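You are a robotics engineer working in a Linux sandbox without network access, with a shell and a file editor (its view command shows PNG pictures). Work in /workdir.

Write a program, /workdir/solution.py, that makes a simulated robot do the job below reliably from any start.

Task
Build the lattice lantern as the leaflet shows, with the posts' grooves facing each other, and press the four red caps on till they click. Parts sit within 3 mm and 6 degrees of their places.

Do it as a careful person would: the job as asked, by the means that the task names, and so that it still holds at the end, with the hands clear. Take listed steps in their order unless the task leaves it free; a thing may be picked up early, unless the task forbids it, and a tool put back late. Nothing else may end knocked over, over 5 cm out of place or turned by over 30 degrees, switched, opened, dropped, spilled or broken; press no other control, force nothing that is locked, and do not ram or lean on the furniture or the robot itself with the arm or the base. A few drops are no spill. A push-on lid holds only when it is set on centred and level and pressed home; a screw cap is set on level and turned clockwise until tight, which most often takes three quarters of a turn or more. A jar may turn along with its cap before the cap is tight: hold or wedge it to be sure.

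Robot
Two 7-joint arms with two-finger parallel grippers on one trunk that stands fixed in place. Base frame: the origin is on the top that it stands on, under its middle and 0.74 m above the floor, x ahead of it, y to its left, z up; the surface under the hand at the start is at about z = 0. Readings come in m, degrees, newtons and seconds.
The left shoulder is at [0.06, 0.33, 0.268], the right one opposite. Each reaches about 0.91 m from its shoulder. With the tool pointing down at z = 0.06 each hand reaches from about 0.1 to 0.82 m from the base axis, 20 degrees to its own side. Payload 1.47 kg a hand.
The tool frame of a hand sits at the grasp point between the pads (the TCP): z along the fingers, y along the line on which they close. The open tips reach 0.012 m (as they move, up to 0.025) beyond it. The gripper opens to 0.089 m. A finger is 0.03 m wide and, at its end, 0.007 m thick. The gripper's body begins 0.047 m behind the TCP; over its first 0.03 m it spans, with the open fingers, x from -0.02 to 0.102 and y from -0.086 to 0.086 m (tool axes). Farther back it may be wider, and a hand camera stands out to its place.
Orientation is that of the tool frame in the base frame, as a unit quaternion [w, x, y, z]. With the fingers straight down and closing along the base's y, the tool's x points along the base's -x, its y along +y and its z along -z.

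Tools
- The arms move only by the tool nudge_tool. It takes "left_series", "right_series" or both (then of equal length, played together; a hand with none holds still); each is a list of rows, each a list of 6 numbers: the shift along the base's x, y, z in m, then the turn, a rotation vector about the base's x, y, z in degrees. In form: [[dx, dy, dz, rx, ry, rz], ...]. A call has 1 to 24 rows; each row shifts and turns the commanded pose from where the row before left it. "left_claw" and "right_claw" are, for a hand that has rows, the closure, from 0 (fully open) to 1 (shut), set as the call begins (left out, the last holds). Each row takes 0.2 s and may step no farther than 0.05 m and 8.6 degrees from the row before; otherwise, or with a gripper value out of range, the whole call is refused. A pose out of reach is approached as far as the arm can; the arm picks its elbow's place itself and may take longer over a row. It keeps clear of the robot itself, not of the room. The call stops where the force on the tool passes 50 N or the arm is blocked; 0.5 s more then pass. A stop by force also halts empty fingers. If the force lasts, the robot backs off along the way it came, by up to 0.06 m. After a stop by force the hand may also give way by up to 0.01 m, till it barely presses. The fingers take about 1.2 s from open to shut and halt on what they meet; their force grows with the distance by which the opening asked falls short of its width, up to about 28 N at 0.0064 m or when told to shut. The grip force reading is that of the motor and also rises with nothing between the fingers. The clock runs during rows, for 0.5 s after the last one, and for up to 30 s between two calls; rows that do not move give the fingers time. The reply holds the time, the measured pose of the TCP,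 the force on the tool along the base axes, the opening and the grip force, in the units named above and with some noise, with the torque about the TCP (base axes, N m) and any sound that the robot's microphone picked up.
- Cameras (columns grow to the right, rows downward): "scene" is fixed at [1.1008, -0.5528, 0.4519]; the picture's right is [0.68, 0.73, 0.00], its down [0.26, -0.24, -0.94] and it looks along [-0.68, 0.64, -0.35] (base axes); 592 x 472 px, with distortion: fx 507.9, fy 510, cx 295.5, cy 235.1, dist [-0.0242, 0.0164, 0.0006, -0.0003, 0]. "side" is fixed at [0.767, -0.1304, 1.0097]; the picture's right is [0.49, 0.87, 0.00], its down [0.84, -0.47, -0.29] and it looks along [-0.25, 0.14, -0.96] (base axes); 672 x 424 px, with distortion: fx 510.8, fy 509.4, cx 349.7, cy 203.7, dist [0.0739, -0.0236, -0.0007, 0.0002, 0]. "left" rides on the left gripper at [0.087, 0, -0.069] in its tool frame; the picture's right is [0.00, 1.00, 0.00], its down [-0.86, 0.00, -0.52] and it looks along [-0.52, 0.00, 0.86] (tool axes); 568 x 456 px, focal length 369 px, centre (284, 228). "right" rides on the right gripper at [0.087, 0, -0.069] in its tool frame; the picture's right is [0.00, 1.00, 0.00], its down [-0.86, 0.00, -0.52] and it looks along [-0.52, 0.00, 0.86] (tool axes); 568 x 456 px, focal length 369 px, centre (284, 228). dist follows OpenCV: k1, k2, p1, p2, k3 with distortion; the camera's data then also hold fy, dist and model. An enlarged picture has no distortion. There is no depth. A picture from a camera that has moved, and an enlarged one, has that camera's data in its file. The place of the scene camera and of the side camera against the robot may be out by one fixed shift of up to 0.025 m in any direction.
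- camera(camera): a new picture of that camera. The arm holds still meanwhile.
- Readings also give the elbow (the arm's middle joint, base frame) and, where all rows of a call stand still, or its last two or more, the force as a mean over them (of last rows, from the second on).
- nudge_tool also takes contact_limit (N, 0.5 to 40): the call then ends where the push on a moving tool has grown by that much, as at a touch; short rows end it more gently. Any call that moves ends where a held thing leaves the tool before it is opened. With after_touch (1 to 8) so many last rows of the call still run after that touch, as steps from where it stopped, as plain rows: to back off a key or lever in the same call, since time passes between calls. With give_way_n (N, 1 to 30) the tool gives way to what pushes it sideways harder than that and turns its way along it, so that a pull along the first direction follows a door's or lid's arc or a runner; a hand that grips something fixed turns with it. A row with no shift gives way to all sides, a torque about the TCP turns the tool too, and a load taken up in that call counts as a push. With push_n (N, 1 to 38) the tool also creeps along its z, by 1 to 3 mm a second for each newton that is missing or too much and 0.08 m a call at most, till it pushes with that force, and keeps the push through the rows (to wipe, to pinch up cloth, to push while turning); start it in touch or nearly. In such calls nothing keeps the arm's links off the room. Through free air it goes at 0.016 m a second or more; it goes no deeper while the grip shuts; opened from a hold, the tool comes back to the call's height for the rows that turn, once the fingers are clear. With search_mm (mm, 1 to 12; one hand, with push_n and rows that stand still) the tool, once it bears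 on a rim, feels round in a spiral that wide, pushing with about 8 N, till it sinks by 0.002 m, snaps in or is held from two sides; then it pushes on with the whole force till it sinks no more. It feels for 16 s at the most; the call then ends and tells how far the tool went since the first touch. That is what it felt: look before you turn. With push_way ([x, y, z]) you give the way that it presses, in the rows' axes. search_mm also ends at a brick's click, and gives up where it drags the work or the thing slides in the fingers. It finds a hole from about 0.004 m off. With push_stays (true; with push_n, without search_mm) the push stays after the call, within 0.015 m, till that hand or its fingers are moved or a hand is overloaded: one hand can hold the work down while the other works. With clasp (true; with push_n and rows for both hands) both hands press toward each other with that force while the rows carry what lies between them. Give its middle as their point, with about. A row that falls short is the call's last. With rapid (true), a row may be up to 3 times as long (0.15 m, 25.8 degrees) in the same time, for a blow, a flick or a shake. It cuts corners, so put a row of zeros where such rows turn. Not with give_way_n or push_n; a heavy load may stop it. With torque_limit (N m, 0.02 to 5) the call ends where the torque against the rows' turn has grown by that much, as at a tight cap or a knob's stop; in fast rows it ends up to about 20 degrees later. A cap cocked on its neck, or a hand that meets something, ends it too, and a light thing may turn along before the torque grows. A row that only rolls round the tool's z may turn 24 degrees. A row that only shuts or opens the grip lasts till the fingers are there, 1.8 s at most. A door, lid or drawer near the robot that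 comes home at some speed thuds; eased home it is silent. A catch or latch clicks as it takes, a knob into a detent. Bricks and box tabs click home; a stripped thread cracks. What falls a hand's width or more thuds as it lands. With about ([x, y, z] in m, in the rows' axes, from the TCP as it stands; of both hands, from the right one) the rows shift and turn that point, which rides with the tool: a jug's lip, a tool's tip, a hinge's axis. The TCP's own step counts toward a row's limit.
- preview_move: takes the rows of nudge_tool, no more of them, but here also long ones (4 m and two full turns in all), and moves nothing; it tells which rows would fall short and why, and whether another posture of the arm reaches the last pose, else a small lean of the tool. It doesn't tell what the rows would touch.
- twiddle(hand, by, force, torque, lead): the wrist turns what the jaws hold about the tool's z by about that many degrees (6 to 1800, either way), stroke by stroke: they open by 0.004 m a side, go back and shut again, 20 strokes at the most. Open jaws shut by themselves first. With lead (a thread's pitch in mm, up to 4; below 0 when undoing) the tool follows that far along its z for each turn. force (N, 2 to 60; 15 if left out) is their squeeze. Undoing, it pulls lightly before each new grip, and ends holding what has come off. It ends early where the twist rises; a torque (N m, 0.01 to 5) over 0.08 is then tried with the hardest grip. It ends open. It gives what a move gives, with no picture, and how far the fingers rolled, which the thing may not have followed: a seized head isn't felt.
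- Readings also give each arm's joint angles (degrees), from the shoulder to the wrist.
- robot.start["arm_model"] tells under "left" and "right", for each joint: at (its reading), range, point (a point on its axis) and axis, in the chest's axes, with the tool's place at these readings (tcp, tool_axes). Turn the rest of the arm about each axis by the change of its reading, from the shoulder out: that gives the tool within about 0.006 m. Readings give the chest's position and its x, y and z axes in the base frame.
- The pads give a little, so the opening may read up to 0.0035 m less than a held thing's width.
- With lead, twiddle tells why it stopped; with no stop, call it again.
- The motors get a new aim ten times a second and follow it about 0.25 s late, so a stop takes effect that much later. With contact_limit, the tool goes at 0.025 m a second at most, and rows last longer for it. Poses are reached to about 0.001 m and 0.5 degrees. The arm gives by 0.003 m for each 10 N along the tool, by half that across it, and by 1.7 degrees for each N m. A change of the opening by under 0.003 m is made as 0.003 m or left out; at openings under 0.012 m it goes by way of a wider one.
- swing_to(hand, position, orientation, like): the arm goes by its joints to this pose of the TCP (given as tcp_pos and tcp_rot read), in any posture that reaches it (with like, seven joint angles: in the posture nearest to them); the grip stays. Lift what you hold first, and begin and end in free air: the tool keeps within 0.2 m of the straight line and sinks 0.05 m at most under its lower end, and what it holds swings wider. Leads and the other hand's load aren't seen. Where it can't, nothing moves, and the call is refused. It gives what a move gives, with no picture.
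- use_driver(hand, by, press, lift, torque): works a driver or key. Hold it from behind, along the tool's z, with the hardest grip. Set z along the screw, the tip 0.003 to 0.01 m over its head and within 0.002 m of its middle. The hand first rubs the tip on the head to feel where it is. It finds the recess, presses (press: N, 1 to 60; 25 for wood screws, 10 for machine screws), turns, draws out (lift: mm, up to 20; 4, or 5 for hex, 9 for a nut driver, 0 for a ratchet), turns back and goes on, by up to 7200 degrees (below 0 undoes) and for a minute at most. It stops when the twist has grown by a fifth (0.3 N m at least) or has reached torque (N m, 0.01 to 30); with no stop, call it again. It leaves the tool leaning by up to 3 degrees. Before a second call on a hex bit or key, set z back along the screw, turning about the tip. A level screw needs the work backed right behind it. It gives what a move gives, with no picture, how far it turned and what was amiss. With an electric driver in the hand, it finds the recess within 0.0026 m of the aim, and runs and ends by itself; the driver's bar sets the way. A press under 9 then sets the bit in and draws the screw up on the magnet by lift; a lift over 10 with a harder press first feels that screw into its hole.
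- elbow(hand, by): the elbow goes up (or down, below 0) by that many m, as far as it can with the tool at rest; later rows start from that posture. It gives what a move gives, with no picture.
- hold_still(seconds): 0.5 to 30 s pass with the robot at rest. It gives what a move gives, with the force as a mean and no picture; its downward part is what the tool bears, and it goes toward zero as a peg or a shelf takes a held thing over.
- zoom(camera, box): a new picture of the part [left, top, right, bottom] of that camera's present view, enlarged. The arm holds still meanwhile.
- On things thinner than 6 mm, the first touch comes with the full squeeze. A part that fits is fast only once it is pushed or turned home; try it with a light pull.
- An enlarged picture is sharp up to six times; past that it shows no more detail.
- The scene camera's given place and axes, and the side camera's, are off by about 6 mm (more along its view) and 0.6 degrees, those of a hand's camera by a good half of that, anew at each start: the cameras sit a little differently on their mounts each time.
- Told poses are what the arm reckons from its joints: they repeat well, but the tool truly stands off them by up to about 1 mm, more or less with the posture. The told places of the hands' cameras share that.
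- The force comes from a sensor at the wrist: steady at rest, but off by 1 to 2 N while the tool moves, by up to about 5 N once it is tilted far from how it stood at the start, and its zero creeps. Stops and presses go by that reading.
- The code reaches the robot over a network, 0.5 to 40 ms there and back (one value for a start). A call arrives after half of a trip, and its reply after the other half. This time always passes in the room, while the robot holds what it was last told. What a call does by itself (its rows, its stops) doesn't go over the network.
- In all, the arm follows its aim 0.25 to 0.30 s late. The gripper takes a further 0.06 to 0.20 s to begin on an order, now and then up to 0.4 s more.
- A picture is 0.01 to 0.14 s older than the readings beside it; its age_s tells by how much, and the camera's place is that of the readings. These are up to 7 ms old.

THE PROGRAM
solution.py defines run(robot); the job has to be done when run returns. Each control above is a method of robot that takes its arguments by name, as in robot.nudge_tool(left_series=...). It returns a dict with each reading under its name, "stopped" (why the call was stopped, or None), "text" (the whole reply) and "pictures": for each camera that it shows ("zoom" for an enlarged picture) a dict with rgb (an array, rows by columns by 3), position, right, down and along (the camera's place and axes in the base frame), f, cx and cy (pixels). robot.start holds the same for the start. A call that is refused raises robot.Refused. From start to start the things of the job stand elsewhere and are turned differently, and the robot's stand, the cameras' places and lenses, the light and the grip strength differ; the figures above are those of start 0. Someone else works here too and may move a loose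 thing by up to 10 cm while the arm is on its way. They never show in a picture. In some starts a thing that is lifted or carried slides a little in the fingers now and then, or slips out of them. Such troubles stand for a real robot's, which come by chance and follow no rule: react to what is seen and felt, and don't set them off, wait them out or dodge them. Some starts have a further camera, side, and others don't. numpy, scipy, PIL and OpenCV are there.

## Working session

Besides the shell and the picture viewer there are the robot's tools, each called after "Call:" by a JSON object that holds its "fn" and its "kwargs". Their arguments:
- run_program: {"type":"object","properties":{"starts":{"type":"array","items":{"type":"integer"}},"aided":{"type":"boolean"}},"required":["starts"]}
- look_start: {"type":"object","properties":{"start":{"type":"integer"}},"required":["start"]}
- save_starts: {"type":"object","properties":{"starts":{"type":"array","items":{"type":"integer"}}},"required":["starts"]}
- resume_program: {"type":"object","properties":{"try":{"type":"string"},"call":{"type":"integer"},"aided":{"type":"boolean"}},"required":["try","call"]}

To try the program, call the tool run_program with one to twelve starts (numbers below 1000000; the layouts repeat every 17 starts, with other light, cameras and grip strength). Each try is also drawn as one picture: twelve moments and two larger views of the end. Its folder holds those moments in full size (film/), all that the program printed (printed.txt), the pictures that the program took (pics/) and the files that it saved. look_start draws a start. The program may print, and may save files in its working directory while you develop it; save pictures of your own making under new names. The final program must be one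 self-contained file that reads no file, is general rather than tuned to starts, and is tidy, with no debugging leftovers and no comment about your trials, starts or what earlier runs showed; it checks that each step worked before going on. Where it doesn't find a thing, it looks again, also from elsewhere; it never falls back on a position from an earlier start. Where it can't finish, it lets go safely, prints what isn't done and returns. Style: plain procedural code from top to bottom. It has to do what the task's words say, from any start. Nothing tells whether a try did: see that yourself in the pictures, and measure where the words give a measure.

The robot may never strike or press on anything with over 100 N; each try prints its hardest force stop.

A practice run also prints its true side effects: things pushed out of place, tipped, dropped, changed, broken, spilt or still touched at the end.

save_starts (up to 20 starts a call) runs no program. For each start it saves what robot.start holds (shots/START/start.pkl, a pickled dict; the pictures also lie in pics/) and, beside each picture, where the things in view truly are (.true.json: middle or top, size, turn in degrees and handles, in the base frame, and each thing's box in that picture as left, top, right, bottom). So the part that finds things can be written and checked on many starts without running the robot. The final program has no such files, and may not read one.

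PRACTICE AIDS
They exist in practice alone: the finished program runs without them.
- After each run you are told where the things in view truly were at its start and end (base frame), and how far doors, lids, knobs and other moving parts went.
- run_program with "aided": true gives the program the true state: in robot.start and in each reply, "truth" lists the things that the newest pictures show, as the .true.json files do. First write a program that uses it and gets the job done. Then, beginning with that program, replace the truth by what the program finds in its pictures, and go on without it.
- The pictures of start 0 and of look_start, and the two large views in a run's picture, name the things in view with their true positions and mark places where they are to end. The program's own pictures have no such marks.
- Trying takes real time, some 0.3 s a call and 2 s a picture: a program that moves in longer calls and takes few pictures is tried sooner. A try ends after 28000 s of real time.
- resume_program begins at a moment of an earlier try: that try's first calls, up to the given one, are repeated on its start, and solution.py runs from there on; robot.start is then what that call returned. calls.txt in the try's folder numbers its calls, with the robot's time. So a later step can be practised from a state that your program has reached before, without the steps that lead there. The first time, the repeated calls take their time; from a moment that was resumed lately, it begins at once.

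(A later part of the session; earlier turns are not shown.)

```bash
cd /workdir && cat src/30_fit.py src/40_room.py src/50_move.py
```

```text
# ---------------------------------------------------------------- fitting a part's edges to pictures

def project(view, points):
    """Pixels (column, row) and depths of points."""
    local = (points - view["pose"][:3, 3]) @ view["pose"][:3, :3]
    depth = np.maximum(local[..., 2], 1e-3)
    return local[..., :2] / depth[..., None] * view["f"] + view["centre"], depth


def sample(image, pixels, outside=0):
    pixels = np.clip(pixels, -1e4, 1e4).astype(np.float32)
    flat = pixels.reshape(-1, 2)
    rows = np.pad(flat, ((0, -len(flat) % 1024), (0, 0))).reshape(-1, 1024, 2)
    values = cv2.remap(image, rows, None, cv2.INTER_LINEAR, borderValue=(outside,) * 4)
    return values.reshape((-1,) + image.shape[2:])[:len(flat)].reshape(pixels.shape[:-1] + image.shape[2:])


def hidden(eye, points, form, pose, margin):
    """Which points the body hides from the eye, when it is grown by margin."""
    eye, points = carry(inv(pose), eye), carry(inv(pose), points)
    ray = eye - points
    along = np.clip(np.einsum("ij,ij->i", form["middle"] - points, ray) / (ray ** 2).sum(axis=1), 0, 1)
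    near = np.flatnonzero(norm(points + along[:, None] * ray - form["middle"], axis=1) < form["radius"] + 0.002)
    result = np.zeros(len(points), bool)
    for planes in form["hulls"] if len(near) else []:
        slope = ray[near] @ planes[:, :3].T
        at = (margin - points[near] @ planes[:, :3].T - planes[:, 3]) / np.where(np.abs(slope) < 1e-9, 1e-9, slope)
        enter = np.where(slope <= -1e-9, at, 0).max(axis=1)
        result[near] |= np.maximum(enter, 0) < np.where(slope > -1e-9, at, 1).min(axis=1)
    return result


def visible_edges(view, items, others, most=400):
    """Evenly spread edge points that this view sees: places, outward normals in the picture, and which are outlines."""
    eye = view["pose"][:3, 3]
    found = []
    for number, (kind, pose) in enumerate(items):
        form = SHAPES[kind]
        sight = unit(carry(inv(pose), eye) - form["point"])
        front = np.einsum("ijk,ik->ij", form["faces"], sight) > 0
        outline = front[:, 0] != front[:, 1]
        use = outline | (form["sharp"] & front[:, 0])
        way, sight, outline, faces = form["way"][use], sight[use], outline[use], form["faces"][use]
        across = unit(np.cross(way, sight))
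        out = faces.sum(axis=1)
        across *= np.where(np.einsum("ij,ij->i", across, out) < 0, -1, 1)[:, None]
        inset = out / (1 + np.maximum(np.einsum("ij,ij->i", faces[:, 0], faces[:, 1]), 0))[:, None]
        points = form["point"][use] + form["rounding"] * (np.where(outline[:, None], across, unit(out)) - inset)
        turned = pose[:3, :3].T
        found.append(np.c_[carry(pose, points), way @ turned, across @ turned, outline, np.full(len(way), number),
                           carry(pose, form["point"][use])])
    found = np.concatenate(found)
    pixels, depth = project(view, found[:, :3])
    keep = (depth > 0.03) & (sample(view["clear"], pixels) > 0.99)
    found, pixels = found[keep], pixels[keep]
    way = project(view, found[:, :3] + found[:, 3:6])[0] - pixels
    run = np.cumsum(norm(way, axis=1))
    keep = np.diff(run // max(3.0, run[-1] / most), prepend=-1) > 0 if len(run) else []
    found, pixels, way = found[keep], pixels[keep], way[keep]
    keep = np.ones(len(found), bool)
    for kind, pose in items:
        keep &= ~hidden(eye, found[:, 11:], SHAPES[kind], pose, -0.00015)
    for kind, pose in others:
        keep &= ~hidden(eye, found[:, 11:] + 0.002 * unit(eye - found[:, 11:]), SHAPES[kind], pose, 0.0007)
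    found, pixels, way = found[keep], pixels[keep], unit(way[keep])
    normal = way[:, ::-1] * [1, -1]
    outward = project(view, found[:, :3] + 1e-4 * found[:, 6:9])[0] - pixels
    normal *= np.where(np.einsum("ij,ij->i", normal, outward) < 0, -1, 1)[:, None]
    return found[:, :3], pixels, normal, found[:, 9] > 0, found[:, 10].astype(int)


def edge_evidence(view, items, others, pivot, reach):
    """For each visible edge point: how it moves with the pose, and the colour steps found across it."""
    points, pixels, normal, outline, item = visible_edges(view, items, others)
    if not len(points):
        return None
    depth = project(view, points)[1]
    pull = np.c_[normal * view["f"], -np.einsum("ij,ij->i", normal, pixels - view["centre"])] / depth[:, None]
    pull = pull @ view["pose"][:3, :3].T @ pivot[:3, :3]
    slopes = np.c_[pull, np.cross(carry(inv(pivot), points), pull)]
    line = pixels[:, None] + np.arange(-reach - 2, reach + 3)[:, None] * normal[:, None]
    beside = normal[:, None, ::-1] * [1, -1]
    colours = sum(sample(view["image"], line + k * beside) for k in (-2, -1, 0, 1, 2)) / 5
    step = norm(colours[:, 2:] - colours[:, :-2], axis=2)
    before, here, after = step[:, :-2], step[:, 1:-1], step[:, 2:]
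    contrast = here / (colours[:, 2:-2].mean(axis=2) + 40)
    peak = (here > before) & (here >= after) & (contrast > 0.035) & (sample(view["clear"], line[:, 2:-2]) > 0.99)
    strength = peak * contrast / (contrast + 0.1)
    for number, (kind, _) in enumerate(items):
        mine = outline & (item == number)
        if mine.any():
            match = sample(likeness(view, SHAPES[kind]["colour"]), line[mine])
            strength[mine] *= 0.6 + 0.4 * (match[:, :-4] - match[:, 4:])
    strength[~outline] *= 0.7
    offset = np.arange(-reach, reach + 1) + 0.5 * (after - before) / np.maximum(2 * here - before - after, 1e-6) * peak
    return slopes, strength, offset, outline, depth / view["f"]


def gather_evidence(views, items, others, pivot, reach):
    found = [edge_evidence(view, items, others + view["held"], pivot, reach) for view in views]
    found = [f for f in found if f is not None]
    return [np.concatenate(column) for column in zip(*found)] if found else None


def search_step(slopes, strength, spread, offset, rng):
    """The step of the pose, within its spread, that lays most edge points on colour steps."""
    reach = strength.shape[1] // 2
    places = np.arange(-reach, reach + 1)
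    rows = np.arange(len(slopes)) * len(places) + reach
    best, scale = np.zeros((1, 6)), 1.0
    for _ in range(7):
        width = np.maximum(norm(slopes * spread, axis=1) * scale * 0.9, 1.5)
        ramp = places * 0.5 / width[:, None]
        smooth = np.maximum(np.maximum.accumulate(strength + ramp, axis=1) - ramp,
                            np.maximum.accumulate((strength - ramp)[:, ::-1], axis=1)[:, ::-1] + ramp)
        tries = np.r_[best, best[rng.integers(len(best), size=500)] + rng.normal(size=(500, 6)) * spread * scale]
        moved = np.rint(np.clip(tries @ slopes.T, -reach, reach)).astype(int)
        score = smooth.ravel()[moved + rows].mean(axis=1) - 0.004 * (((tries + offset) / spread) ** 2).sum(axis=1)
        best, scale = tries[np.argsort(-score)[:6]], scale * 0.6
    return best[0]


def fit(views, items, others, spread, pivot=None):
    """Moves the items (kind, pose) as one rigid thing, about a pivot, until their edges lie on the pictures' edges.

    spread is how far off they may be: three shifts in mm and three turns in degrees, in the pivot's axes.
    Returns the motion, the share of the outline that the pictures bear out, and the motion's information matrix.
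    """
    if pivot is None:
        pivot = shift(*np.mean([carry(pose, SHAPES[kind]["middle"]) for kind, pose in items], axis=0))
    spread = np.r_[np.array(spread[:3]) / 1000, np.radians(spread[3:])]
    rng = np.random.default_rng(0)
    state = np.eye(4)
    size = max(SHAPES[kind]["radius"] for kind, _ in items)
    scale = max(view["f"] / norm(view["pose"][:3, 3] - pivot[:3, 3]) for view in views)
    wide = int(np.clip(2.5 * scale * (spread[:3].max() + size * spread[3:].max()), 8, 90))
    for stage in range(5):
        motion = pivot @ state @ inv(pivot)
        evidence = gather_evidence(views, [(kind, motion @ pose) for kind, pose in items], others, pivot,
                                   (wide, max(wide // 2, 8), 5, 4, 4)[stage])
        if evidence is None or len(evidence[0]) < 12:
            return np.eye(4), 0.0, np.diag(spread ** -2.0)
        slopes, strength, offset, outline, pixel = evidence
        if stage < 2:
            some = slice(None, None, len(slopes) // 400 + 1)
            step = search_step(slopes[some], strength[some], spread * (1, 0.3)[stage], untwist(state) * (1, 0.3)[stage], rng)
        else:
            step, rows = np.zeros(6), np.arange(len(slopes))
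            for _ in range(4):
                slack = np.maximum(0.00025 / pixel, 1.0) * (1.6, 1.1, 0.8)[stage - 2]
                miss = offset - (slopes @ step)[:, None]
                weight = strength / (1 + (miss / slack[:, None]) ** 2) ** 2
                nearest = weight.argmax(axis=1)
                weight, miss = weight[rows, nearest], miss[rows, nearest]
                information = (slopes.T * weight) @ slopes + np.diag(spread ** -2.0)
                step += np.linalg.solve(information, slopes.T @ (weight * miss) - (untwist(state) + step) / spread ** 2)
        state = twist(step) @ state
    agreed = (weight > 0.04) & (np.abs(miss) < np.maximum(0.0005 / pixel, 1.2))
    return pivot @ state @ inv(pivot), (agreed & outline).sum() / (outline.sum() + 5), information


# ---------------------------------------------------------------- keeping clear of things

def tool(hand):
    w, x, y, z = NOW[hand + "_tcp_rot"]
    pose = shift(*NOW[hand + "_tcp_pos"])
    pose[:3, :3] = Rotation.from_quat([x, y, z, w]).as_matrix()
    return pose


def joints_now(hand):
    return NOW[hand + "_joint angles"] * ARMS[hand]["sign"]


def other(hand):
    return HANDS[hand == "left"]


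def standing(*but):
    """Kind and pose of each known thing that is not in a hand, but for the parts named."""
    left_out = [*but, *(ARMS[hand]["held"] for hand in HANDS)]
    return [(part["kind"], part["pose"]) for part in PARTS if all(part is not p for p in left_out)]


def arm_balls(hand, joints):
    """For each row of joint angles, the middles of balls that cover the arm from the shoulder to the wrist."""
    links = chain(ARMS[hand], joints)[:, BALLS[:, 0].astype(int)]
    return np.einsum("nkab,kb->nka", links[..., :3, :3], ARMS[hand]["balls"]) + links[..., :3, 3]


def map_room(hand, *but, parked=False):
    """Gathers points on all that this hand and its arm must keep clear of, with the other arm as it is or parked."""
    idle = other(hand)
    joints = ARMS[idle]["rest"] if parked else joints_now(idle)
    column = [np.r_[place, z] for place in ((0.02, 0), ARMS[idle]["point"][0, :2]) for z in np.arange(0, 0.3, 0.05)]
    mast = [[0.02, 0, z] for z in np.arange(0.3, 0.9, 0.05)]
    ball = unit([way for way in np.array(list(np.ndindex(3, 3, 3))) - 1 if way.any()])
    balls = np.r_[arm_balls(idle, joints)[0][:, None] + BALLS[:, 1, None, None] * ball, np.r_[column, mast][:, None] + 0.05 * ball]
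    gripper = carry(chain(ARMS[idle], joints)[0, 7], box_corners(hand_boxes(FULL_OPENING)))
    ROOM["cloud"] = np.concatenate([carry(pose, SHAPES[kind]["skin"]) for kind, pose in standing(*but)]
                                   + [balls.reshape(-1, 3), gripper.reshape(-1, 3)])
    ROOM["tree"] = KDTree(ROOM["cloud"])


def arm_room(hand, joints):
    """For each row of joint angles, how far the arm stays from things, the table, the walls and its own hand."""
    balls, tcp = arm_balls(hand, joints), chain(ARMS[hand], joints)[:, 7, :3, 3]
    x, y, z = np.moveaxis(carry(inv(ROOM["mat"]), balls), 2, 0)
    rooms = [ROOM["tree"].query(balls, distance_upper_bound=0.09)[0], z - MAT_TOP - 0.01, WALLS[0] + x, WALLS[1] - y,
             np.hypot(np.maximum(SILL[0] + x, 0), np.maximum(z - SILL[1], 0))]
    x, y, _ = carry(inv(ROOM["mat"]), tcp).T
    rooms = [(np.min(rooms, axis=0) - BALLS[:, 1]).min(axis=1), SILL[0] + x - 0.08, WALLS[1] - y - 0.08,
             norm(tcp[:, :2] - ARMS[hand]["point"][0, :2], axis=1) - 0.17]
    if not any(part["kind"] == "leaflet" for part in PARTS):
        rooms.append(0.058 - balls[:, 0, 0])
    return np.min(rooms, axis=0)


def distance_to(boxes, points):
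    """How far these boxes stay from these points, up to 0.03."""
    points = points[((points > boxes[:, 0].min(axis=0) - 0.03) & (points < boxes[:, 1].max(axis=0) + 0.03)).all(axis=1)]
    beyond = np.maximum(np.maximum(boxes[:, 0, None] - points, points - boxes[:, 1, None]), 0)
    return np.sqrt(np.einsum("ijk,ijk->ij", beyond, beyond).min(initial=0.03 ** 2))


def box_room(pose, boxes):
    """How far these boxes stay from things."""
    return distance_to(boxes, (ROOM["cloud"] - pose[:3, 3]) @ pose[:3, :3])


def floor_room(pose, boxes):
    """How far these boxes stay above the table, the mat and whatever may lie on them unseen."""
    corners = carry(pose, box_corners(boxes))
    return (corners[..., 2] - np.maximum(ground(corners, 0.002), ROOM["unknown up to"])).min()


def part_boxes(kind):
    return np.array([[body.min(axis=(0, 1)), body.max(axis=(0, 1))] for body in SHAPES[kind]["bodies"]])


def hand_room(hand, pose):
    """How far the hand as it is now, and what it holds, would stay from things at this pose."""
    arm, things = ARMS[hand], [(pose, hand_boxes(NOW[hand + "_width"]))]
    if arm["held"]:
        things += [(shift(z=-sag) @ pose @ arm["hold"], part_boxes(arm["held"]["kind"])) for sag in (0, SAG)]
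    rooms = [min(box_room(*thing), floor_room(*thing)) for thing in things]
    return min(*rooms[:2], max(rooms[-1], 0) + 0.008)


def postures(hand, *poses):
    """Finds postures with the arm clear for each of the first poses, and from there for the further ones beside it.

    Returns how awkward each of them is (inf: none was found), and the joint angles for each list of poses.
    """
    arm, poses = ARMS[hand], np.reshape(poses, (len(poses), -1, 4, 4))
    best, cost = np.zeros(poses.shape[:2] + (7,)), np.full(poses.shape[1], np.inf)
    near = (norm(poses[..., :3, 3] - 0.25 * poses[..., :3, 2] - arm["point"][0], axis=2) < 0.76).all(axis=0)
    for roll, wrist_side in ((0, 1), (30, 1), (0, -1), (-30, 1), (60, 1), (30, -1), (-30, -1)):
        found, awkward = best.copy(), np.where(near & (cost > 0.5), abs(roll) / 200 + 0.3 * (wrist_side < 0), np.inf)
        for number, goals in enumerate(poses):
            live = np.flatnonzero(awkward < cost)
            if len(live):
                start = found[0, live] if number else first_guess(hand, goals[live], roll * arm["side"], wrist_side)
                joints, spare = solve_arm(hand, goals[live], start)
                room = np.where((spare > 0) & (np.abs(joints - start).max(axis=1) < 55), arm_room(hand, joints), 0)
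                tight = np.maximum(1 - spare / 20, 0) + np.maximum(1 - room / 0.03, 0) + (joints[:, 4] / 240) ** 2
                found[number, live] = joints
                awkward[live] += np.where(room > 0.01, 0.7 * tight, np.inf)
        better = awkward < cost
        best[:, better], cost[better] = found[:, better], awkward[better]
    return cost, best


def way_clear(hand, start, end):
    """Whether the arm can swing by its joints from one posture to another."""
    count = int(np.abs(end - start).max() / 3) + 3
    joints = np.linspace(start, end, count)
    poses = chain(ARMS[hand], joints)[:, 7]
    arm = arm_room(hand, joints)
    if arm.min() < min(0.008, arm[0] - 0.003, arm[-1] - 0.003):
        return False
    need = min(0.02, 0.8 * hand_room(hand, poses[0]), 0.8 * hand_room(hand, poses[-1]))
    return need > 0.003 and all(hand_room(hand, poses[i]) > need
                                for i in sorted(range(1, count - 1), key=lambda i: abs(i - count / 2)))


def lifted(hand, joints):
    """The same posture with the hand higher: raised straight, or swung up by the shoulder and the elbow."""
    raised, spare = solve_arm(hand, [shift(z=z) @ chain(ARMS[hand], joints)[0, 7] for z in (0.06, 0.12)], joints)
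    shoulder = np.minimum([12, 28, 45], max(joints[1] + 40, 0))
    return [*raised[spare > 0], *(joints - [0, up, 0, all_up - up, 0, 0, 0] for all_up, up in zip((12, 28, 45), shoulder))]


def route(hand, start, end):
    """The postures to swing through to the end one, or None. Ways grow from both ends until two of them meet."""
    arm, rng = ARMS[hand], np.random.default_rng(0)
    if way_clear(hand, start, end):
        return [end]
    ways, plain = ([[start]], [[end]]), [lifted(hand, joints) + [arm["rest"]] for joints in (start, end)]
    for side in (0, 1) * 100:
        way = ways[side][0 if plain[side] else rng.integers(len(ways[side]))]
        stop = plain[side].pop(0) if plain[side] else way[-1] + rng.normal(size=7) * [15, 12, 0, 12, 10, 15, 15]
        pose = chain(arm, stop)[0, 7]
        if (solve_arm(hand, pose, stop)[1][0] > -5 and hand_room(hand, pose) > 0.012 and arm_room(hand, stop)[0] > 0.01
                and way_clear(hand, way[-1], stop)):
            ways[side].append(way + [stop])
            for meeting in ways[1 - side][:8]:
                if way_clear(hand, stop, meeting[-1]):
                    first, second = (way + [stop], meeting)[::1 - 2 * side]
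                    return first[1:] + second[::-1]
    return None


# ---------------------------------------------------------------- moving

class Setback(Exception):
    """A step did not work; the part is tried again."""


class Lost(Setback):
    """A thing is not where it should be; the work area is surveyed again."""


@contextmanager
def shunning(hand, pose):
    """After a setback on the way to this tool pose, later plans prefer other poses."""
    try:
        yield
    except Setback:
        ARMS[hand]["shunned"].append(pose)
        raise


def call(name, **arguments):
    try:
        reply = getattr(NOW["robot"], name)(**arguments)
    except NOW["robot"].Refused as refusal:
        raise Setback(f"a move was refused: {refusal}") from None
    NOW.update(reply, clicks=NOW["clicks"] + any(word in str(reply.get("heard")) for word in ("click", "snap")))
    return reply


def nudge(hand, rows, **options):
    """Plays rows of shifts and turns. Returns whether they were stopped."""
    for first in range(0, len(rows), 24):
        if call("nudge_tool", **{hand + "_series": np.array(rows[first:first + 24], float).tolist()}, **options)["stopped"]:
            return True
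    return False


def step_to(hand, pose):
    """The shift and the turn (degrees) from the tool's measured pose to this one, in the base's axes."""
    now = tool(hand)
    return np.r_[pose[:3, 3] - now[:3, 3], Rotation.from_matrix(pose[:3, :3] @ now[:3, :3].T).as_rotvec(degrees=True)]


def slide(hand, pose, speed=0.1, **options):
    """Moves straight to a pose. Returns whether something stopped it."""
    step = step_to(hand, pose)
    count = int(max(norm(step[:3]) / (0.2 * speed), norm(step[3:]) / 5)) + 1
    return nudge(hand, [step / count] * count, **options)


def glide(hand, pose, speed=0.1):
    """Moves straight to a pose through free air. With a part in the hand, it minds the slightest touch."""
    if slide(hand, pose, speed, **(dict(contact_limit=6) if ARMS[hand]["held"] else {})):
        raise Setback("the arm was stopped on its way")


def swing(hand, joints, pose, halvings=3):
    """Swings by the joints to this posture and tool pose; in two halves where the way is long, bowed or refused."""
    stops = np.linspace(joints_now(hand), joints, 11)
    poses = chain(ARMS[hand], stops)[:, 7]
    path, reply = poses[:, :3, 3], None
    if not halvings or (np.abs(joints - stops[0]).max() < 130 and path[:, 2].min() > path[[0, -1], 2].min() - 0.03
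                        and norm(path - np.linspace(path[0], path[-1], 11), axis=1).max() < 0.15):
        x, y, z, w = Rotation.from_matrix(pose[:3, :3]).as_quat().tolist()
        try:
            reply = call("swing_to", hand=hand, position=pose[:3, 3].tolist(), orientation=[w, x, y, z],
                         like=(joints * ARMS[hand]["sign"]).tolist())
        except Setback:
            if not halvings:
                raise
    if reply is None:
        swing(hand, stops[5], poses[5], halvings - 1)
        swing(hand, joints, pose, halvings - 1)
    elif reply["stopped"]:
        raise Setback("the arm was stopped on its way")


def arm_can_slide(hand, pose):
    """Whether the arm, bent much as it is now, reaches this nearby tool pose and stays clear of things."""
    joints, spare = solve_arm(hand, pose, joints_now(hand))
    return spare[0] > -4 and np.abs(joints - joints_now(hand)).max() < 60 and arm_room(hand, joints)[0] > 0.004


def can_slide(hand, pose, room=0.006):
    return arm_can_slide(hand, pose) and hand_room(hand, pose) > room


def back_off(hand):
    """Moves a hand that stands very close to something to where it has more room."""
    now = tool(hand)
    room = hand_room(hand, now)
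    if room < 0.005:
        for reach, way in product((0.02, 0.04, 0.07, 0.11), [(0, 0, 1), -now[:3, 2], *STAR]):
            poses = [shift(*np.multiply(way, part)) @ now for part in np.linspace(0, reach, 7)[1:]]
            if can_slide(hand, poses[-1], 0.008) and all(hand_room(hand, pose) >= 0.9 * room for pose in poses):
                return glide(hand, poses[-1], 0.04)


def travel(hand, pose, joints=None):
    """Brings the tool to a pose through free air: straight if it is near, else by a swing."""
    distance, angle = gap(tool(hand), pose)
    if distance < 0.13 and angle < 12 and (joints is None or np.abs(joints - joints_now(hand)).max() < 35):
        ends = min(hand_room(hand, tool(hand)), hand_room(hand, pose), 0.01)
        if all(hand_room(hand, tool(hand) @ twist(untwist(inv(tool(hand)) @ pose) * k / 6)) > 0.7 * ends for k in range(1, 6)):
            glide(hand, pose)
            if gap(tool(hand), pose)[0] < 0.005:
                return
    if joints is None:
        (cost,), ((joints,),) = postures(hand, pose)
        if cost == np.inf:
            raise Setback("a pose is out of reach")
    back_off(hand)
    stops = route(hand, joints_now(hand), joints)
    if stops is None:
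        raise Setback("no clear way was found")
    for stop in stops:
        swing(hand, stop, pose if stop is stops[-1] else chain(ARMS[hand], stop)[0, 7])


def open_to(hand, width):
    if abs(NOW[hand + "_width"] - width) > 0.001:
        nudge(hand, [[0] * 6], **{hand + "_claw": float(np.clip(1 - width / FULL_OPENING, 0, 1))})


def park(hand):
    if np.abs(joints_now(hand) - ARMS[hand]["rest"]).max() > 5:
        map_room(hand)
        travel(hand, chain(ARMS[hand], ARMS[hand]["rest"])[0, 7], ARMS[hand]["rest"])


def take_turn(hand, *but):
    """Gets the other arm out of this one's way."""
    park(other(hand))
    map_room(hand, *but)
```

```bash
cd /workdir && cat src/55_look.py; cat src/65_measure.py
```

```text
# ---------------------------------------------------------------- looking

def to_view(picture):
    pose = shift(*picture["position"])
    pose[:3, :3] = Rotation.from_matrix(np.transpose([picture["right"], picture["down"], picture["along"]])).as_matrix()
    return dict(pose=pose, f=picture["f"], centre=np.array([picture["cx"], picture["cy"]]) - 0.5,
                image=np.float32(picture["rgb"]), clear=np.ones(picture["rgb"].shape[:2], np.float32), held=[])


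def blank_out(view, corners):
    pixels = np.clip(project(view, corners)[0], -3e4, 3e4)
    cv2.fillConvexPoly(view["clear"], cv2.convexHull(pixels.astype(np.int32)), 0)


def mount_view(view, margin=0.002):
    """Places a hand camera's view by the present mount, and masks the fingers out."""
    view["pose"] = view["tool"] @ ARMS[view["camera"]]["mount"]
    view["clear"] = np.pad(np.ones(np.subtract(view["image"].shape[:2], 4), np.float32), 2)
    for corners in box_corners(hand_boxes(view["width"])[:8] + [[-margin], [margin]]):
        blank_out(view, carry(view["tool"], corners))
    return view


def zoom(camera, lens, points):
    """A picture enlarged to these points, by a camera that stands and sees as lens says."""
    size = np.array(lens["image"].shape[1::-1])
    pixels = np.clip(project(lens, points)[0], 0, size)
    half = np.clip((np.ptp(pixels, axis=0) / size).max() / 2 + 0.04, 0.09, 0.5) * size
    middle = np.clip((pixels.min(axis=0) + pixels.max(axis=0)) / 2, half, size - half)
    box = np.rint([*(middle - half), *(middle + half)]).astype(int).tolist()
    return call("zoom", camera=camera, box=box)["pictures"]["zoom"]


def snap(hand, points=None):
    """A picture from a hand's camera, enlarged to these points if any are given."""
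    nudge(hand, [[0] * 6])
    arm = ARMS[hand]
    if points is None:
        picture = call("camera", camera=hand)["pictures"][hand]
    else:
        picture = zoom(hand, dict(arm["lens"], pose=tool(hand) @ arm["mount"]), points)
    view = to_view(picture)
    pose = view["pose"] @ inv(TOLD_MOUNT)
    pose[:3, 3] = tool(hand)[:3, 3]
    view.update(camera=hand, tool=pose, width=NOW[hand + "_width"])
    if arm["held"]:
        view["held"] = [(arm["held"]["kind"], pose @ arm["hold"])]
    view["call"] = NOW["calls"]  #DBG
    return mount_view(view, 0.002 if arm["calibrated"] else 0.006)


def snap_scene(points):
    """A picture from the fixed camera, enlarged to these points, with the grippers masked out."""
    lens = ROOM["scene"]
    view = to_view(zoom("scene", dict(lens, pose=lens["error"] @ lens["pose"]), points))
    view.update(camera="scene", pose=lens["error"] @ view["pose"])
    for hand in HANDS:
        for corners in carry(tool(hand), box_corners(hand_boxes(NOW[hand + "_width"]))):
            blank_out(view, corners)
    view["call"] = NOW["calls"]  #DBG
    view["hands"] = [(tool(h), NOW[h + "_width"]) for h in HANDS]  #DBG
    return view


def place_scene_camera():
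    """Finds how far the fixed camera stands off its told place, from the things that it sees."""
    items = [(kind, pose) for kind, pose in standing() if kind in STEPS or kind == "base"]
    view = snap_scene(carry(ROOM["mat"], square(*(MAT_HALF + 0.1)) @ np.eye(2, 3)))
    for wide, angle in ((14, 0.5), (4, 0.5), (2, 0.2)):
        motion, support, _ = fit([view], items, [], (wide, wide, wide, angle, angle, angle))
        view["pose"], ROOM["scene"]["error"] = inv(motion) @ view["pose"], inv(motion) @ ROOM["scene"]["error"]
    ROOM["scene"]["placed"] = support > 0.5
    dbg("scene camera", mmdeg(ROOM["scene"]["error"]), support)  #DBG


def aimed(hand, point, distance, yaw, pitch):
    """The tool pose from which the camera looks at a point from this distance."""
    pose = pointing(yaw, pitch)
    return shift(*(point - carry(pose @ ARMS[hand]["mount"], [0, 0, distance]))) @ pose


def go_to(choices, drawbacks):
    """Takes an open hand to the best of these (hand, pose) that can be reached. Returns that hand, or None."""
    costs = np.array(drawbacks, float)
    for number, (hand, pose) in enumerate(choices):
        map_room(hand, parked=True)
        costs[number] += 3 * bool(ARMS[hand]["held"])
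        costs[number] += (postures(hand, pose)[0][0] + 2 * norm(pose[:2, 3] - ARMS[hand]["point"][0, :2])
                          if hand_room(hand, pose) > 0.015 else np.inf)
    for number in np.argsort(costs)[:np.isfinite(costs).sum()]:
        hand, pose = choices[number]
        with suppress(Setback):
            take_turn(hand)
            if not ARMS[hand]["held"]:
                open_to(hand, FULL_OPENING)
            travel(hand, pose)
            return hand
    return None


def snap_from(choices, drawbacks):
    """A picture from the best of these (hand, pose), in a list that is empty if none can be reached."""
    hand = go_to(choices, drawbacks)
    return [snap(hand)] if hand else []


def survey(variant=0):
    """Pictures of the whole work area from above. Other variants look from other places."""
    views = []
    yaw = heading(ROOM["mat"]) + 180 + (0, 50, -50)[variant % 3]
    for across, along, pitch in ((-0.25, 0.13, -5), (0.06, 0.13, 31), (0.05, 0.37, 31), (-0.07, 0.3, 25),
                                 (-0.25, -0.1, -5), (0.06, -0.1, 31), (0.05, -0.35, 31), (-0.07, -0.28, 25)):
        point = carry(ROOM["mat"], [across, along + (0, 0.09, -0.09)[variant % 3], 0])
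        views += snap_from([(hand, aimed(hand, point, 0.56 if pitch < 0 else 0.46, yaw, pitch - less))
                            for hand in HANDS for less in (0, 12)], [0, 1, 0, 1])
    return views


def calibrate(hand, part):
    """Finds where the hand's camera truly sits, from pictures of a part taken all round it."""
    arm, kind, pose = ARMS[hand], part["kind"], part["pose"]
    middle = carry(pose, SHAPES[kind]["middle"])
    outward = np.degrees(np.arctan2(*(middle - arm["point"][0])[1::-1]))
    views, pivot = [], shift(*middle)
    for yaw, pitch in ((180, 19), (180, -12), (235, 12), (305, 12), (125, 12), (55, 12)):
        views += snap_from([(hand, aimed(hand, middle, distance, outward + yaw, pitch + tilt))
                            for distance, tilt in ((0.29, 0), (0.35, 0), (0.32, -12), (0.32, 12))], [0, 0.3, 0.6, 0.6])

    def misfit(x):
        mount, moved = arm["mount"] @ twist(x[:6]), pose @ twist(x[6:])
        return np.concatenate([x[:6] / np.repeat([0.006, 0.012], 3)] + [
            weight @ untwist(inv(pivot) @ view["pose"] @ inv(view["tool"] @ mount) @ moved @ inv(found) @ pivot)
            for view, found, weight in sightings])

    for margin, doubt in ((0.006, (6, 6, 6, 1, 1, 1.5)), (0.002, (1.5, 1.5, 1.5, 0.4, 0.4, 0.4))):
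        sightings = []
        for view in views:
            motion, support, information = fit([mount_view(view, margin)], [(kind, pose)], standing(part), doubt, pivot)
            scatter = 0.1 * inv(information) + np.diag(np.repeat([0.00015, 0.0005], 3) ** 2)
            if support > 0.5:
                sightings.append((view, motion @ pose, np.linalg.cholesky(inv(scatter)).T))
        if len(sightings) < 4:
            return
        result = least_squares(misfit, np.zeros(12), x_scale=1e-3, loss="soft_l1")
        arm["mount"], pose = arm["mount"] @ twist(result.x[:6]), pose @ twist(result.x[6:])
    arm["calibrated"] = np.std(result.fun) < 2.5
    dbg("calibrated", hand, len(sightings), len(views), np.std(result.fun), mmdeg(inv(TOLD_MOUNT) @ arm["mount"]), "part", mmdeg(pose))  #DBG


def take_stock(views, kinds, wanted=None):
    """Replaces what is known of the loose parts of these kinds by what the views show.

    Parts of the wanted kind may lie anyhow. Others that they may hide are still kept clear of where they were.
    """
    kept = [part for part in PARTS if part["kind"] not in kinds or "seat" in part
            or any(part is arm["held"] for arm in ARMS.values())]
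    before = standing(*kept)
    PARTS[:] = kept
    for kind in kinds:
        missing = COUNTS[kind] - sum(part["kind"] == kind for part in PARTS)
        if not missing:
            continue
        area = (ROOM["mat"] @ shift(-0.25), (0.1, 0.15)) if kind == "leaflet" else (ROOM["mat"], MAT_HALF + 0.12)
        doubted = [pose for name, pose in ROOM["doubted"] if name == kind]
        guesses, boxes = [(pose, 0) for name, pose in before if name == kind], []
        if kind == wanted:
            guesses += [(goals[0], 0) for goals in free_seats(kind).values()]
            boxes = [(ROOM["mat"] @ shift(z=0.05), (*area[1], 0.05)), (loose("base")[0]["pose"] @ shift(z=0.14), (0.1, 0.1, 0.06))]
        poses = find(views, kind, missing + len(doubted), standing(), *area, guesses, boxes)
        poses = ([pose for pose in poses if all(apart(kind, pose, p)[0] > 0.012 for p in doubted)] or poses)[:missing]
        if wanted not in (None, kind):
            unseen = [old for old, _ in guesses if all(apart(kind, old, pose)[0] > 0.02 for pose in poses)]
            poses = (poses + unseen)[:missing]
        PARTS.extend(dict(kind=kind, pose=pose) for pose in poses)
        for pose in poses if kind + " rack" in SHAPES and ARMS["left"]["calibrated"] and len(built()) < 2 else []:
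            rack = shift(*pose[:2, 3], MAT_TOP) @ turn("z", heading(ROOM["mat"]))
            if pose[2, 2] > 0.9 and all(gap(rack, known["pose"])[0] > 0.01 for known in loose(kind + " rack")):
                PARTS.append(dict(kind=kind + " rack", pose=rack))
        dbg("stock", kind, len(poses), "of", missing, *[mmdeg(p) for p in poses])  #DBG


def first_survey():
    """Finds the mat and the large things on it, looking again from elsewhere if need be. Returns the views."""
    views = []
    for variant in range(3):
        views += survey(variant)
        mat = find_mat(views, ROOM["mat"], 0.3, np.arange(-90, 90, 3)) if variant else ROOM["mat"]
        mat = None if mat is None else find_mat(views, mat, 0.06, np.arange(-5, 5.1, 0.5))
        if mat is not None:
            ROOM["mat"] = mat
            for camera, lens in (("scene", ROOM["scene"]), *((hand, ARMS[hand]["lens"]) for hand in HANDS)):
                TONES[camera] = mat_tone([view["image"] for view in views if view["camera"] == camera] + [lens["image"]])
            take_stock(views, ("base", "frame", "post", "panel", "leaflet"))
            if loose("base") and (loose("leaflet") or variant == 2):
                return views
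    raise Lost("the lantern's base is not seen")


def get_ready(robot):
    """Lifts the hands, calibrates their cameras and finds the parts."""
    NOW.update(robot.start, robot=robot, clicks=0)
    make_shapes()
    make_grips()
    for hand in HANDS:
        ARMS[hand] = dict(read_arm(robot.start, hand), lens=to_view(robot.start["pictures"][hand]), mount=TOLD_MOUNT,
                          calibrated=False, held=None, shunned=[])
    ahead = shift(0.45)
    mat = find_mat([to_view(picture) for picture in robot.start["pictures"].values()], ahead, 0.4, np.arange(-90, 90, 3))
    ROOM.update({"mat": ahead if mat is None else mat, "unknown up to": 0.27, "doubted": [], "fumbled": [],
                 "scene": dict(to_view(robot.start["pictures"]["scene"]), error=np.eye(4), placed=False)})
    for hand in HANDS:
        slide(hand, shift(z=max(0.38 - tool(hand)[2, 3], 0)) @ tool(hand))
    for hand in HANDS:
        park(hand)
    views = first_survey()
    ROOM["unknown up to"] = 0.07
    for hand in HANDS[::-1]:
        for board in sorted(loose("base") + loose("frame"), key=lambda part: norm(part["pose"][:3, 3] - ARMS[hand]["point"][0])):
            if not ARMS[hand]["calibrated"]:
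                calibrate(hand, board)
    views = [mount_view(view) for view in views]
    NOW["dbg survey"] = [_slim(v) for v in views]  #DBG
    ROOM["mat"] = find_mat(views, ROOM["mat"], 0.03, np.arange(-1, 1.1, 0.25))
    take_stock(views, tuple(COUNTS))
    ROOM["unknown up to"] = 0
    place_scene_camera()


# ---------------------------------------------------------------- measuring from close by

def look_twice(hand, points):
    """Two pictures, enlarged to these points, from a little to either side of where the hand is."""
    middle, views = tool(hand), []
    level = np.eye(3)[int(abs(middle[2, 1]) < 0.9)]
    for side in (1, -1):
        poses = (middle @ shift(*level * side * reach) for reach in (0.025, 0.012))
        glide(hand, next((pose for pose in poses if can_slide(hand, pose)), middle))
        views.append(snap(hand, points))
    return views


def around(kind, pose, margin):
    """The corners of a box round the part."""
    corners = SHAPES[kind]["corners"]
    return carry(pose, box_corners(np.array([[corners.min(axis=0) - margin, corners.max(axis=0) + margin]]))[0])


def like(kind, pose, old):
    """The pose, turned in one of the ways that leave the part as it is, so that it comes nearest to an old one."""
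    flips = [np.eye(4)] + [shift(z=2 * SHAPES[kind]["middle"][2]) @ turn("x", 180)] * (kind in ("rail", "panel"))
    yaws = range(0, 360, 1 if kind in ROUND else STEPS[kind]["same"])
    return max((pose @ flip @ turn("z", yaw) for flip in flips for yaw in yaws), key=lambda p: np.vdot(p[:3, :3], old[:3, :3]))


def apart(kind, a, b):
    """The distance between the middles of a part at two poses, and the angle between them."""
    middle = shift(*SHAPES[kind]["middle"])
    return gap(a @ middle, like(kind, b, a) @ middle)


def home_of(kind, seat, pose):
    """The pose, in the base's frame, in which a part that is turned about like this fills a seat."""
    return inv(loose("base")[0]["pose"]) @ like(kind, free_seats(kind)[seat][0], pose)


def measure_part(hand, part):
    """Measures the part in front of the hand."""
    kind, pose = part["kind"], part["pose"]
    views = look_twice(hand, around(kind, pose, 0.014))
    near = shift(*carry(pose, SHAPES[kind]["middle"])) @ turn("z", heading(ROOM["mat"]))
    poses = find(views, kind, 1, standing(part), near, (0.01, 0.01), [(pose, 0)], [(near, (0.02, 0.02, 0.008))])
    dbg("measured", kind, mmdeg(pose), "->", *map(mmdeg, poses), versus(kind, poses))  #DBG
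    if not poses:
        ROOM["doubted"].append((kind, pose))
        raise Lost(f"the {kind} is not where it was")
    part["pose"] = like(kind, poses[0], pose)


def inspect(part):
    """Measures a part from close by, from wherever a hand can see it."""
    part["inspected"] = True
    middle = carry(part["pose"], SHAPES[part["kind"]]["middle"])
    choices = [(hand, aimed(hand, middle, 0.2, yaw, pitch)) for hand in HANDS for yaw in range(0, 360, 45) for pitch in (0, 25)]
    map_room("left", part, parked=True)
    hand = go_to(choices, [2 * (not in_sight(hand, pose, middle)) for hand, pose in choices])
    if hand:
        measure_part(hand, part)


def snap_lantern(points):
    """The fixed camera's view of these points, placed by the lantern's edges. It comes in a list, which may be empty."""
    if not ROOM["scene"]["placed"]:
        return []
    view = snap_scene(points)
    held = [(arm["held"]["kind"], tool(hand) @ arm["hold"]) for hand, arm in ARMS.items() if arm["held"]]
    motion, support, _ = fit([view], [(part["kind"], part["pose"]) for part in built()], standing(*built()) + held,
                             (1.5, 1.5, 1.5, 0.01, 0.01, 0.01))
    dbg("  scene", mmdeg(motion), support)  #DBG
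    return [dict(view, pose=inv(motion) @ view["pose"]) if support > 0.4 else view]


def measure_hold(hand, below):
    """Measures how the part, held over a point, sits between the fingers. Returns whether it could be seen."""
    arm = ARMS[hand]
    kind = arm["held"]["kind"]
    box = around(kind, tool(hand) @ arm["hold"], 0.015)
    views = [dict(snap(hand, box), held=[]), *snap_lantern(np.r_[box, below + 0.05 * STAR])]
    pose, pads = views[0]["tool"] @ arm["hold"], views[0]["tool"] @ shift(z=0.012)
    down = pads[:3, 1] * pads[2, 1] - [0, 0, 1]
    slips = [*(0.6 * SAG * pads[:3, :3] @ [x, 0, z] for x, z in product((0, 1, -1), repeat=2)), SAG * down]
    narrow, wide = (1, 0.5, 2, 0.7, 2, 1.5), (5, 1, 5, 1.5, 8, 4)
    tries = [(pose, narrow, 0), (pose, LEANING, 0.2)] + [(shift(*slip) @ pose, wide, 0.12) for slip in slips]
    fits = scored_fits(views, kind, standing(), tries, pads)
    motion, support, _ = fit(views, [(kind, fits[0]["pose"])], standing(), narrow, pads)
    dbg("hold", kind, *[(mmdeg(inv(pads) @ f["pose"] @ inv(pose) @ pads), round(2 - float(f["cost"]), 2), round(float(f["support"]), 2)) for f in fits[:2]], mmdeg(inv(pads) @ motion @ pads), support, versus(kind, [pose, motion @ fits[0]["pose"]]))  #DBG
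    if support < 0.4:
        return False
    arm["hold"] = inv(views[0]["tool"]) @ motion @ fits[0]["pose"]
    distance, angle = apart(kind, pose, motion @ fits[0]["pose"])
    if distance > 0.006 or angle > 5:
        raise Setback(f"the {kind} has slid in the fingers")
    return True


def anchors(kind, goal):
    """The built parts that a seat is made of, each with the point where the new part first meets it."""
    corners, found = SHAPES[kind]["corners"], []
    for part in built():
        if part["kind"] == STEPS[kind]["host"]:
            middle = carry(inv(goal), part["pose"][:3, 3])[:2]
            nearest = np.clip(middle, corners.min(axis=0)[:2], corners.max(axis=0)[:2])
            mouth = corners[:, 2].min() + STEPS[kind]["depth"]
            found.append((norm(middle - nearest), part, carry(goal, [*nearest, mouth])))
    return [(part, point) for distance, part, point in found if distance < min(entry[0] for entry in found) + 0.02]


def sight_of(hand, pose, hosts):
    """How many points on the hosts' edges, near their anchors, the camera would see from this tool pose."""
    arm = ARMS[hand]
    view = mount_view(dict(arm["lens"], camera=hand, tool=pose, width=NOW[hand + "_width"]))
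    parts = [part for part, _ in hosts]
    others = standing(*parts) + [(arm["held"]["kind"], pose @ arm["hold"])]
    points = visible_edges(view, [(part["kind"], part["pose"]) for part in parts], others, 10000)[0]
    return sum(np.sqrt(np.sum(norm(points - anchor, axis=1) < 0.05)) for _, anchor in hosts)


def measure_lantern(views):
    """Moves all that is built to where the views show it. Returns whether they do."""
    parts, base = built(), loose("base")[0]["pose"]
    level = shift(z=MAT_TOP - base[2, 3])
    items, pivot = [(part["kind"], level @ part["pose"]) for part in parts], level @ base @ shift(z=0.026)
    fits = [fit(views, items, standing(*parts), (wide, wide, 1, 0.02, 0.02, 0.7 * wide), pivot) for wide in (1.5, 6)]
    motion, support, _ = fits[int(fits[1][1] > fits[0][1] + 0.1)]
    dbg("lantern", *[(mmdeg(inv(pivot) @ f[0] @ pivot), round(float(f[1]), 2)) for f in fits])  #DBG
    for part in parts if support > 0.35 else []:
        part["pose"] = motion @ level @ part["pose"]
    return support > 0.35


def measure_seat(hand, kind, goal):
    """Where a seat, thought to be at goal, truly is, from pictures taken with the part held over it."""
    base = loose("base")[0]
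    home, hosts = inv(base["pose"]) @ goal, anchors(kind, goal)
    poses = [tool(hand) @ shift(aside, 0, -back) for aside in (0, 0.06, -0.06) for back in (0.05, 0.1)]
    poses = [tool(hand)] + [pose for pose in poses if can_slide(hand, pose, 0.01)]
    sights = np.array([sight_of(hand, pose, hosts) for pose in poses])
    glide(hand, poses[np.argmax(sights >= 0.8 * sights.max())])
    whole = STEPS[kind]["host"] in ("base", "frame")
    points = [around(part["kind"], part["pose"], 0) if whole else anchor + 0.03 * STAR for part, anchor in hosts]
    views = [snap(hand, np.concatenate(points)), *look_twice(hand, np.concatenate(points))]
    if not measure_lantern(views):
        measure_hold(hand, goal[:3, 3])
        raise Lost("the lantern is not where it was")
    goal = base["pose"] @ home
    planned, seen = [], []
    for part, anchor in anchors(kind, goal):
        motion = np.eye(4)
        if part is not base:
            change, support, _ = fit(views, [(part["kind"], part["pose"])], standing(part), (1, 1, 0.5, 0.3, 0.3, 2), shift(*anchor))
            part["pose"] = change @ part["pose"] if support > 0.4 else part["pose"]
            motion = like(part["kind"], part["pose"], base["pose"] @ part["home"]) @ inv(base["pose"] @ part["home"])
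            dbg("  host", part["kind"], mmdeg(shift(*-anchor) @ change @ shift(*anchor)), support, "total", mmdeg(shift(*-anchor) @ motion @ shift(*anchor)), versus(part["kind"], [part["pose"]]))  #DBG
        planned.extend(anchor + 0.003 * np.r_[np.eye(3)[:2], -np.eye(3)[:2]])
        seen.extend(carry(motion, planned[-4:]))
    before, after = np.mean(planned, axis=0), np.mean(seen, axis=0)
    spin = np.vdot((planned - before) @ [1, 1j, 0], (seen - after) @ [1, 1j, 0])
    dbg("seat", kind, "sights", sights, "moved", (after - before) * 1000, np.angle(spin, deg=True), "base", versus("base", [base["pose"]]))  #DBG
    return shift(*after) @ turn("z", np.angle(spin, deg=True)) @ shift(*-before) @ goal


def measure_fit(hand, part, home):
    """How far a part that the hand has just left is from its seat: sideways, upwards and by its turn."""
    kind, base = part["kind"], loose("base")[0]
    map_room(hand)
    if box_room(tool(hand), hand_boxes(FULL_OPENING)) > 0.005:
        open_to(hand, FULL_OPENING)
    views = look_twice(hand, around(kind, base["pose"] @ home, 0.015))
    measure_lantern(views)
    goal, spread = base["pose"] @ home, (1.5, 1.5, 2, 1.5, 1.5, 2)
    views += snap_lantern(around(kind, goal, 0.04))
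    fits = scored_fits(views, kind, standing(part), [(goal, spread, 0), (part["pose"], spread, 0.05), (goal, LEANING, 0.2)])
    part["pose"] = turn_post(views, fits[0]["pose"], standing(part)) if kind == "post" else fits[0]["pose"]
    off = carry(part["pose"], SHAPES[kind]["middle"]) - carry(goal, SHAPES[kind]["middle"])
    dbg("seated", kind, off * 1000, apart(kind, goal, part["pose"])[1], [(round(2 - float(f["cost"]), 2), round(float(f["support"]), 2), f["handicap"]) for f in fits], versus(kind, [part["pose"]]))  #DBG
    if fits[0]["support"] < 0.35:
        raise Lost(f"the {kind} is not seen in its seat")
    return norm(off[:2]), off[2], apart(kind, goal, part["pose"])[1]
```

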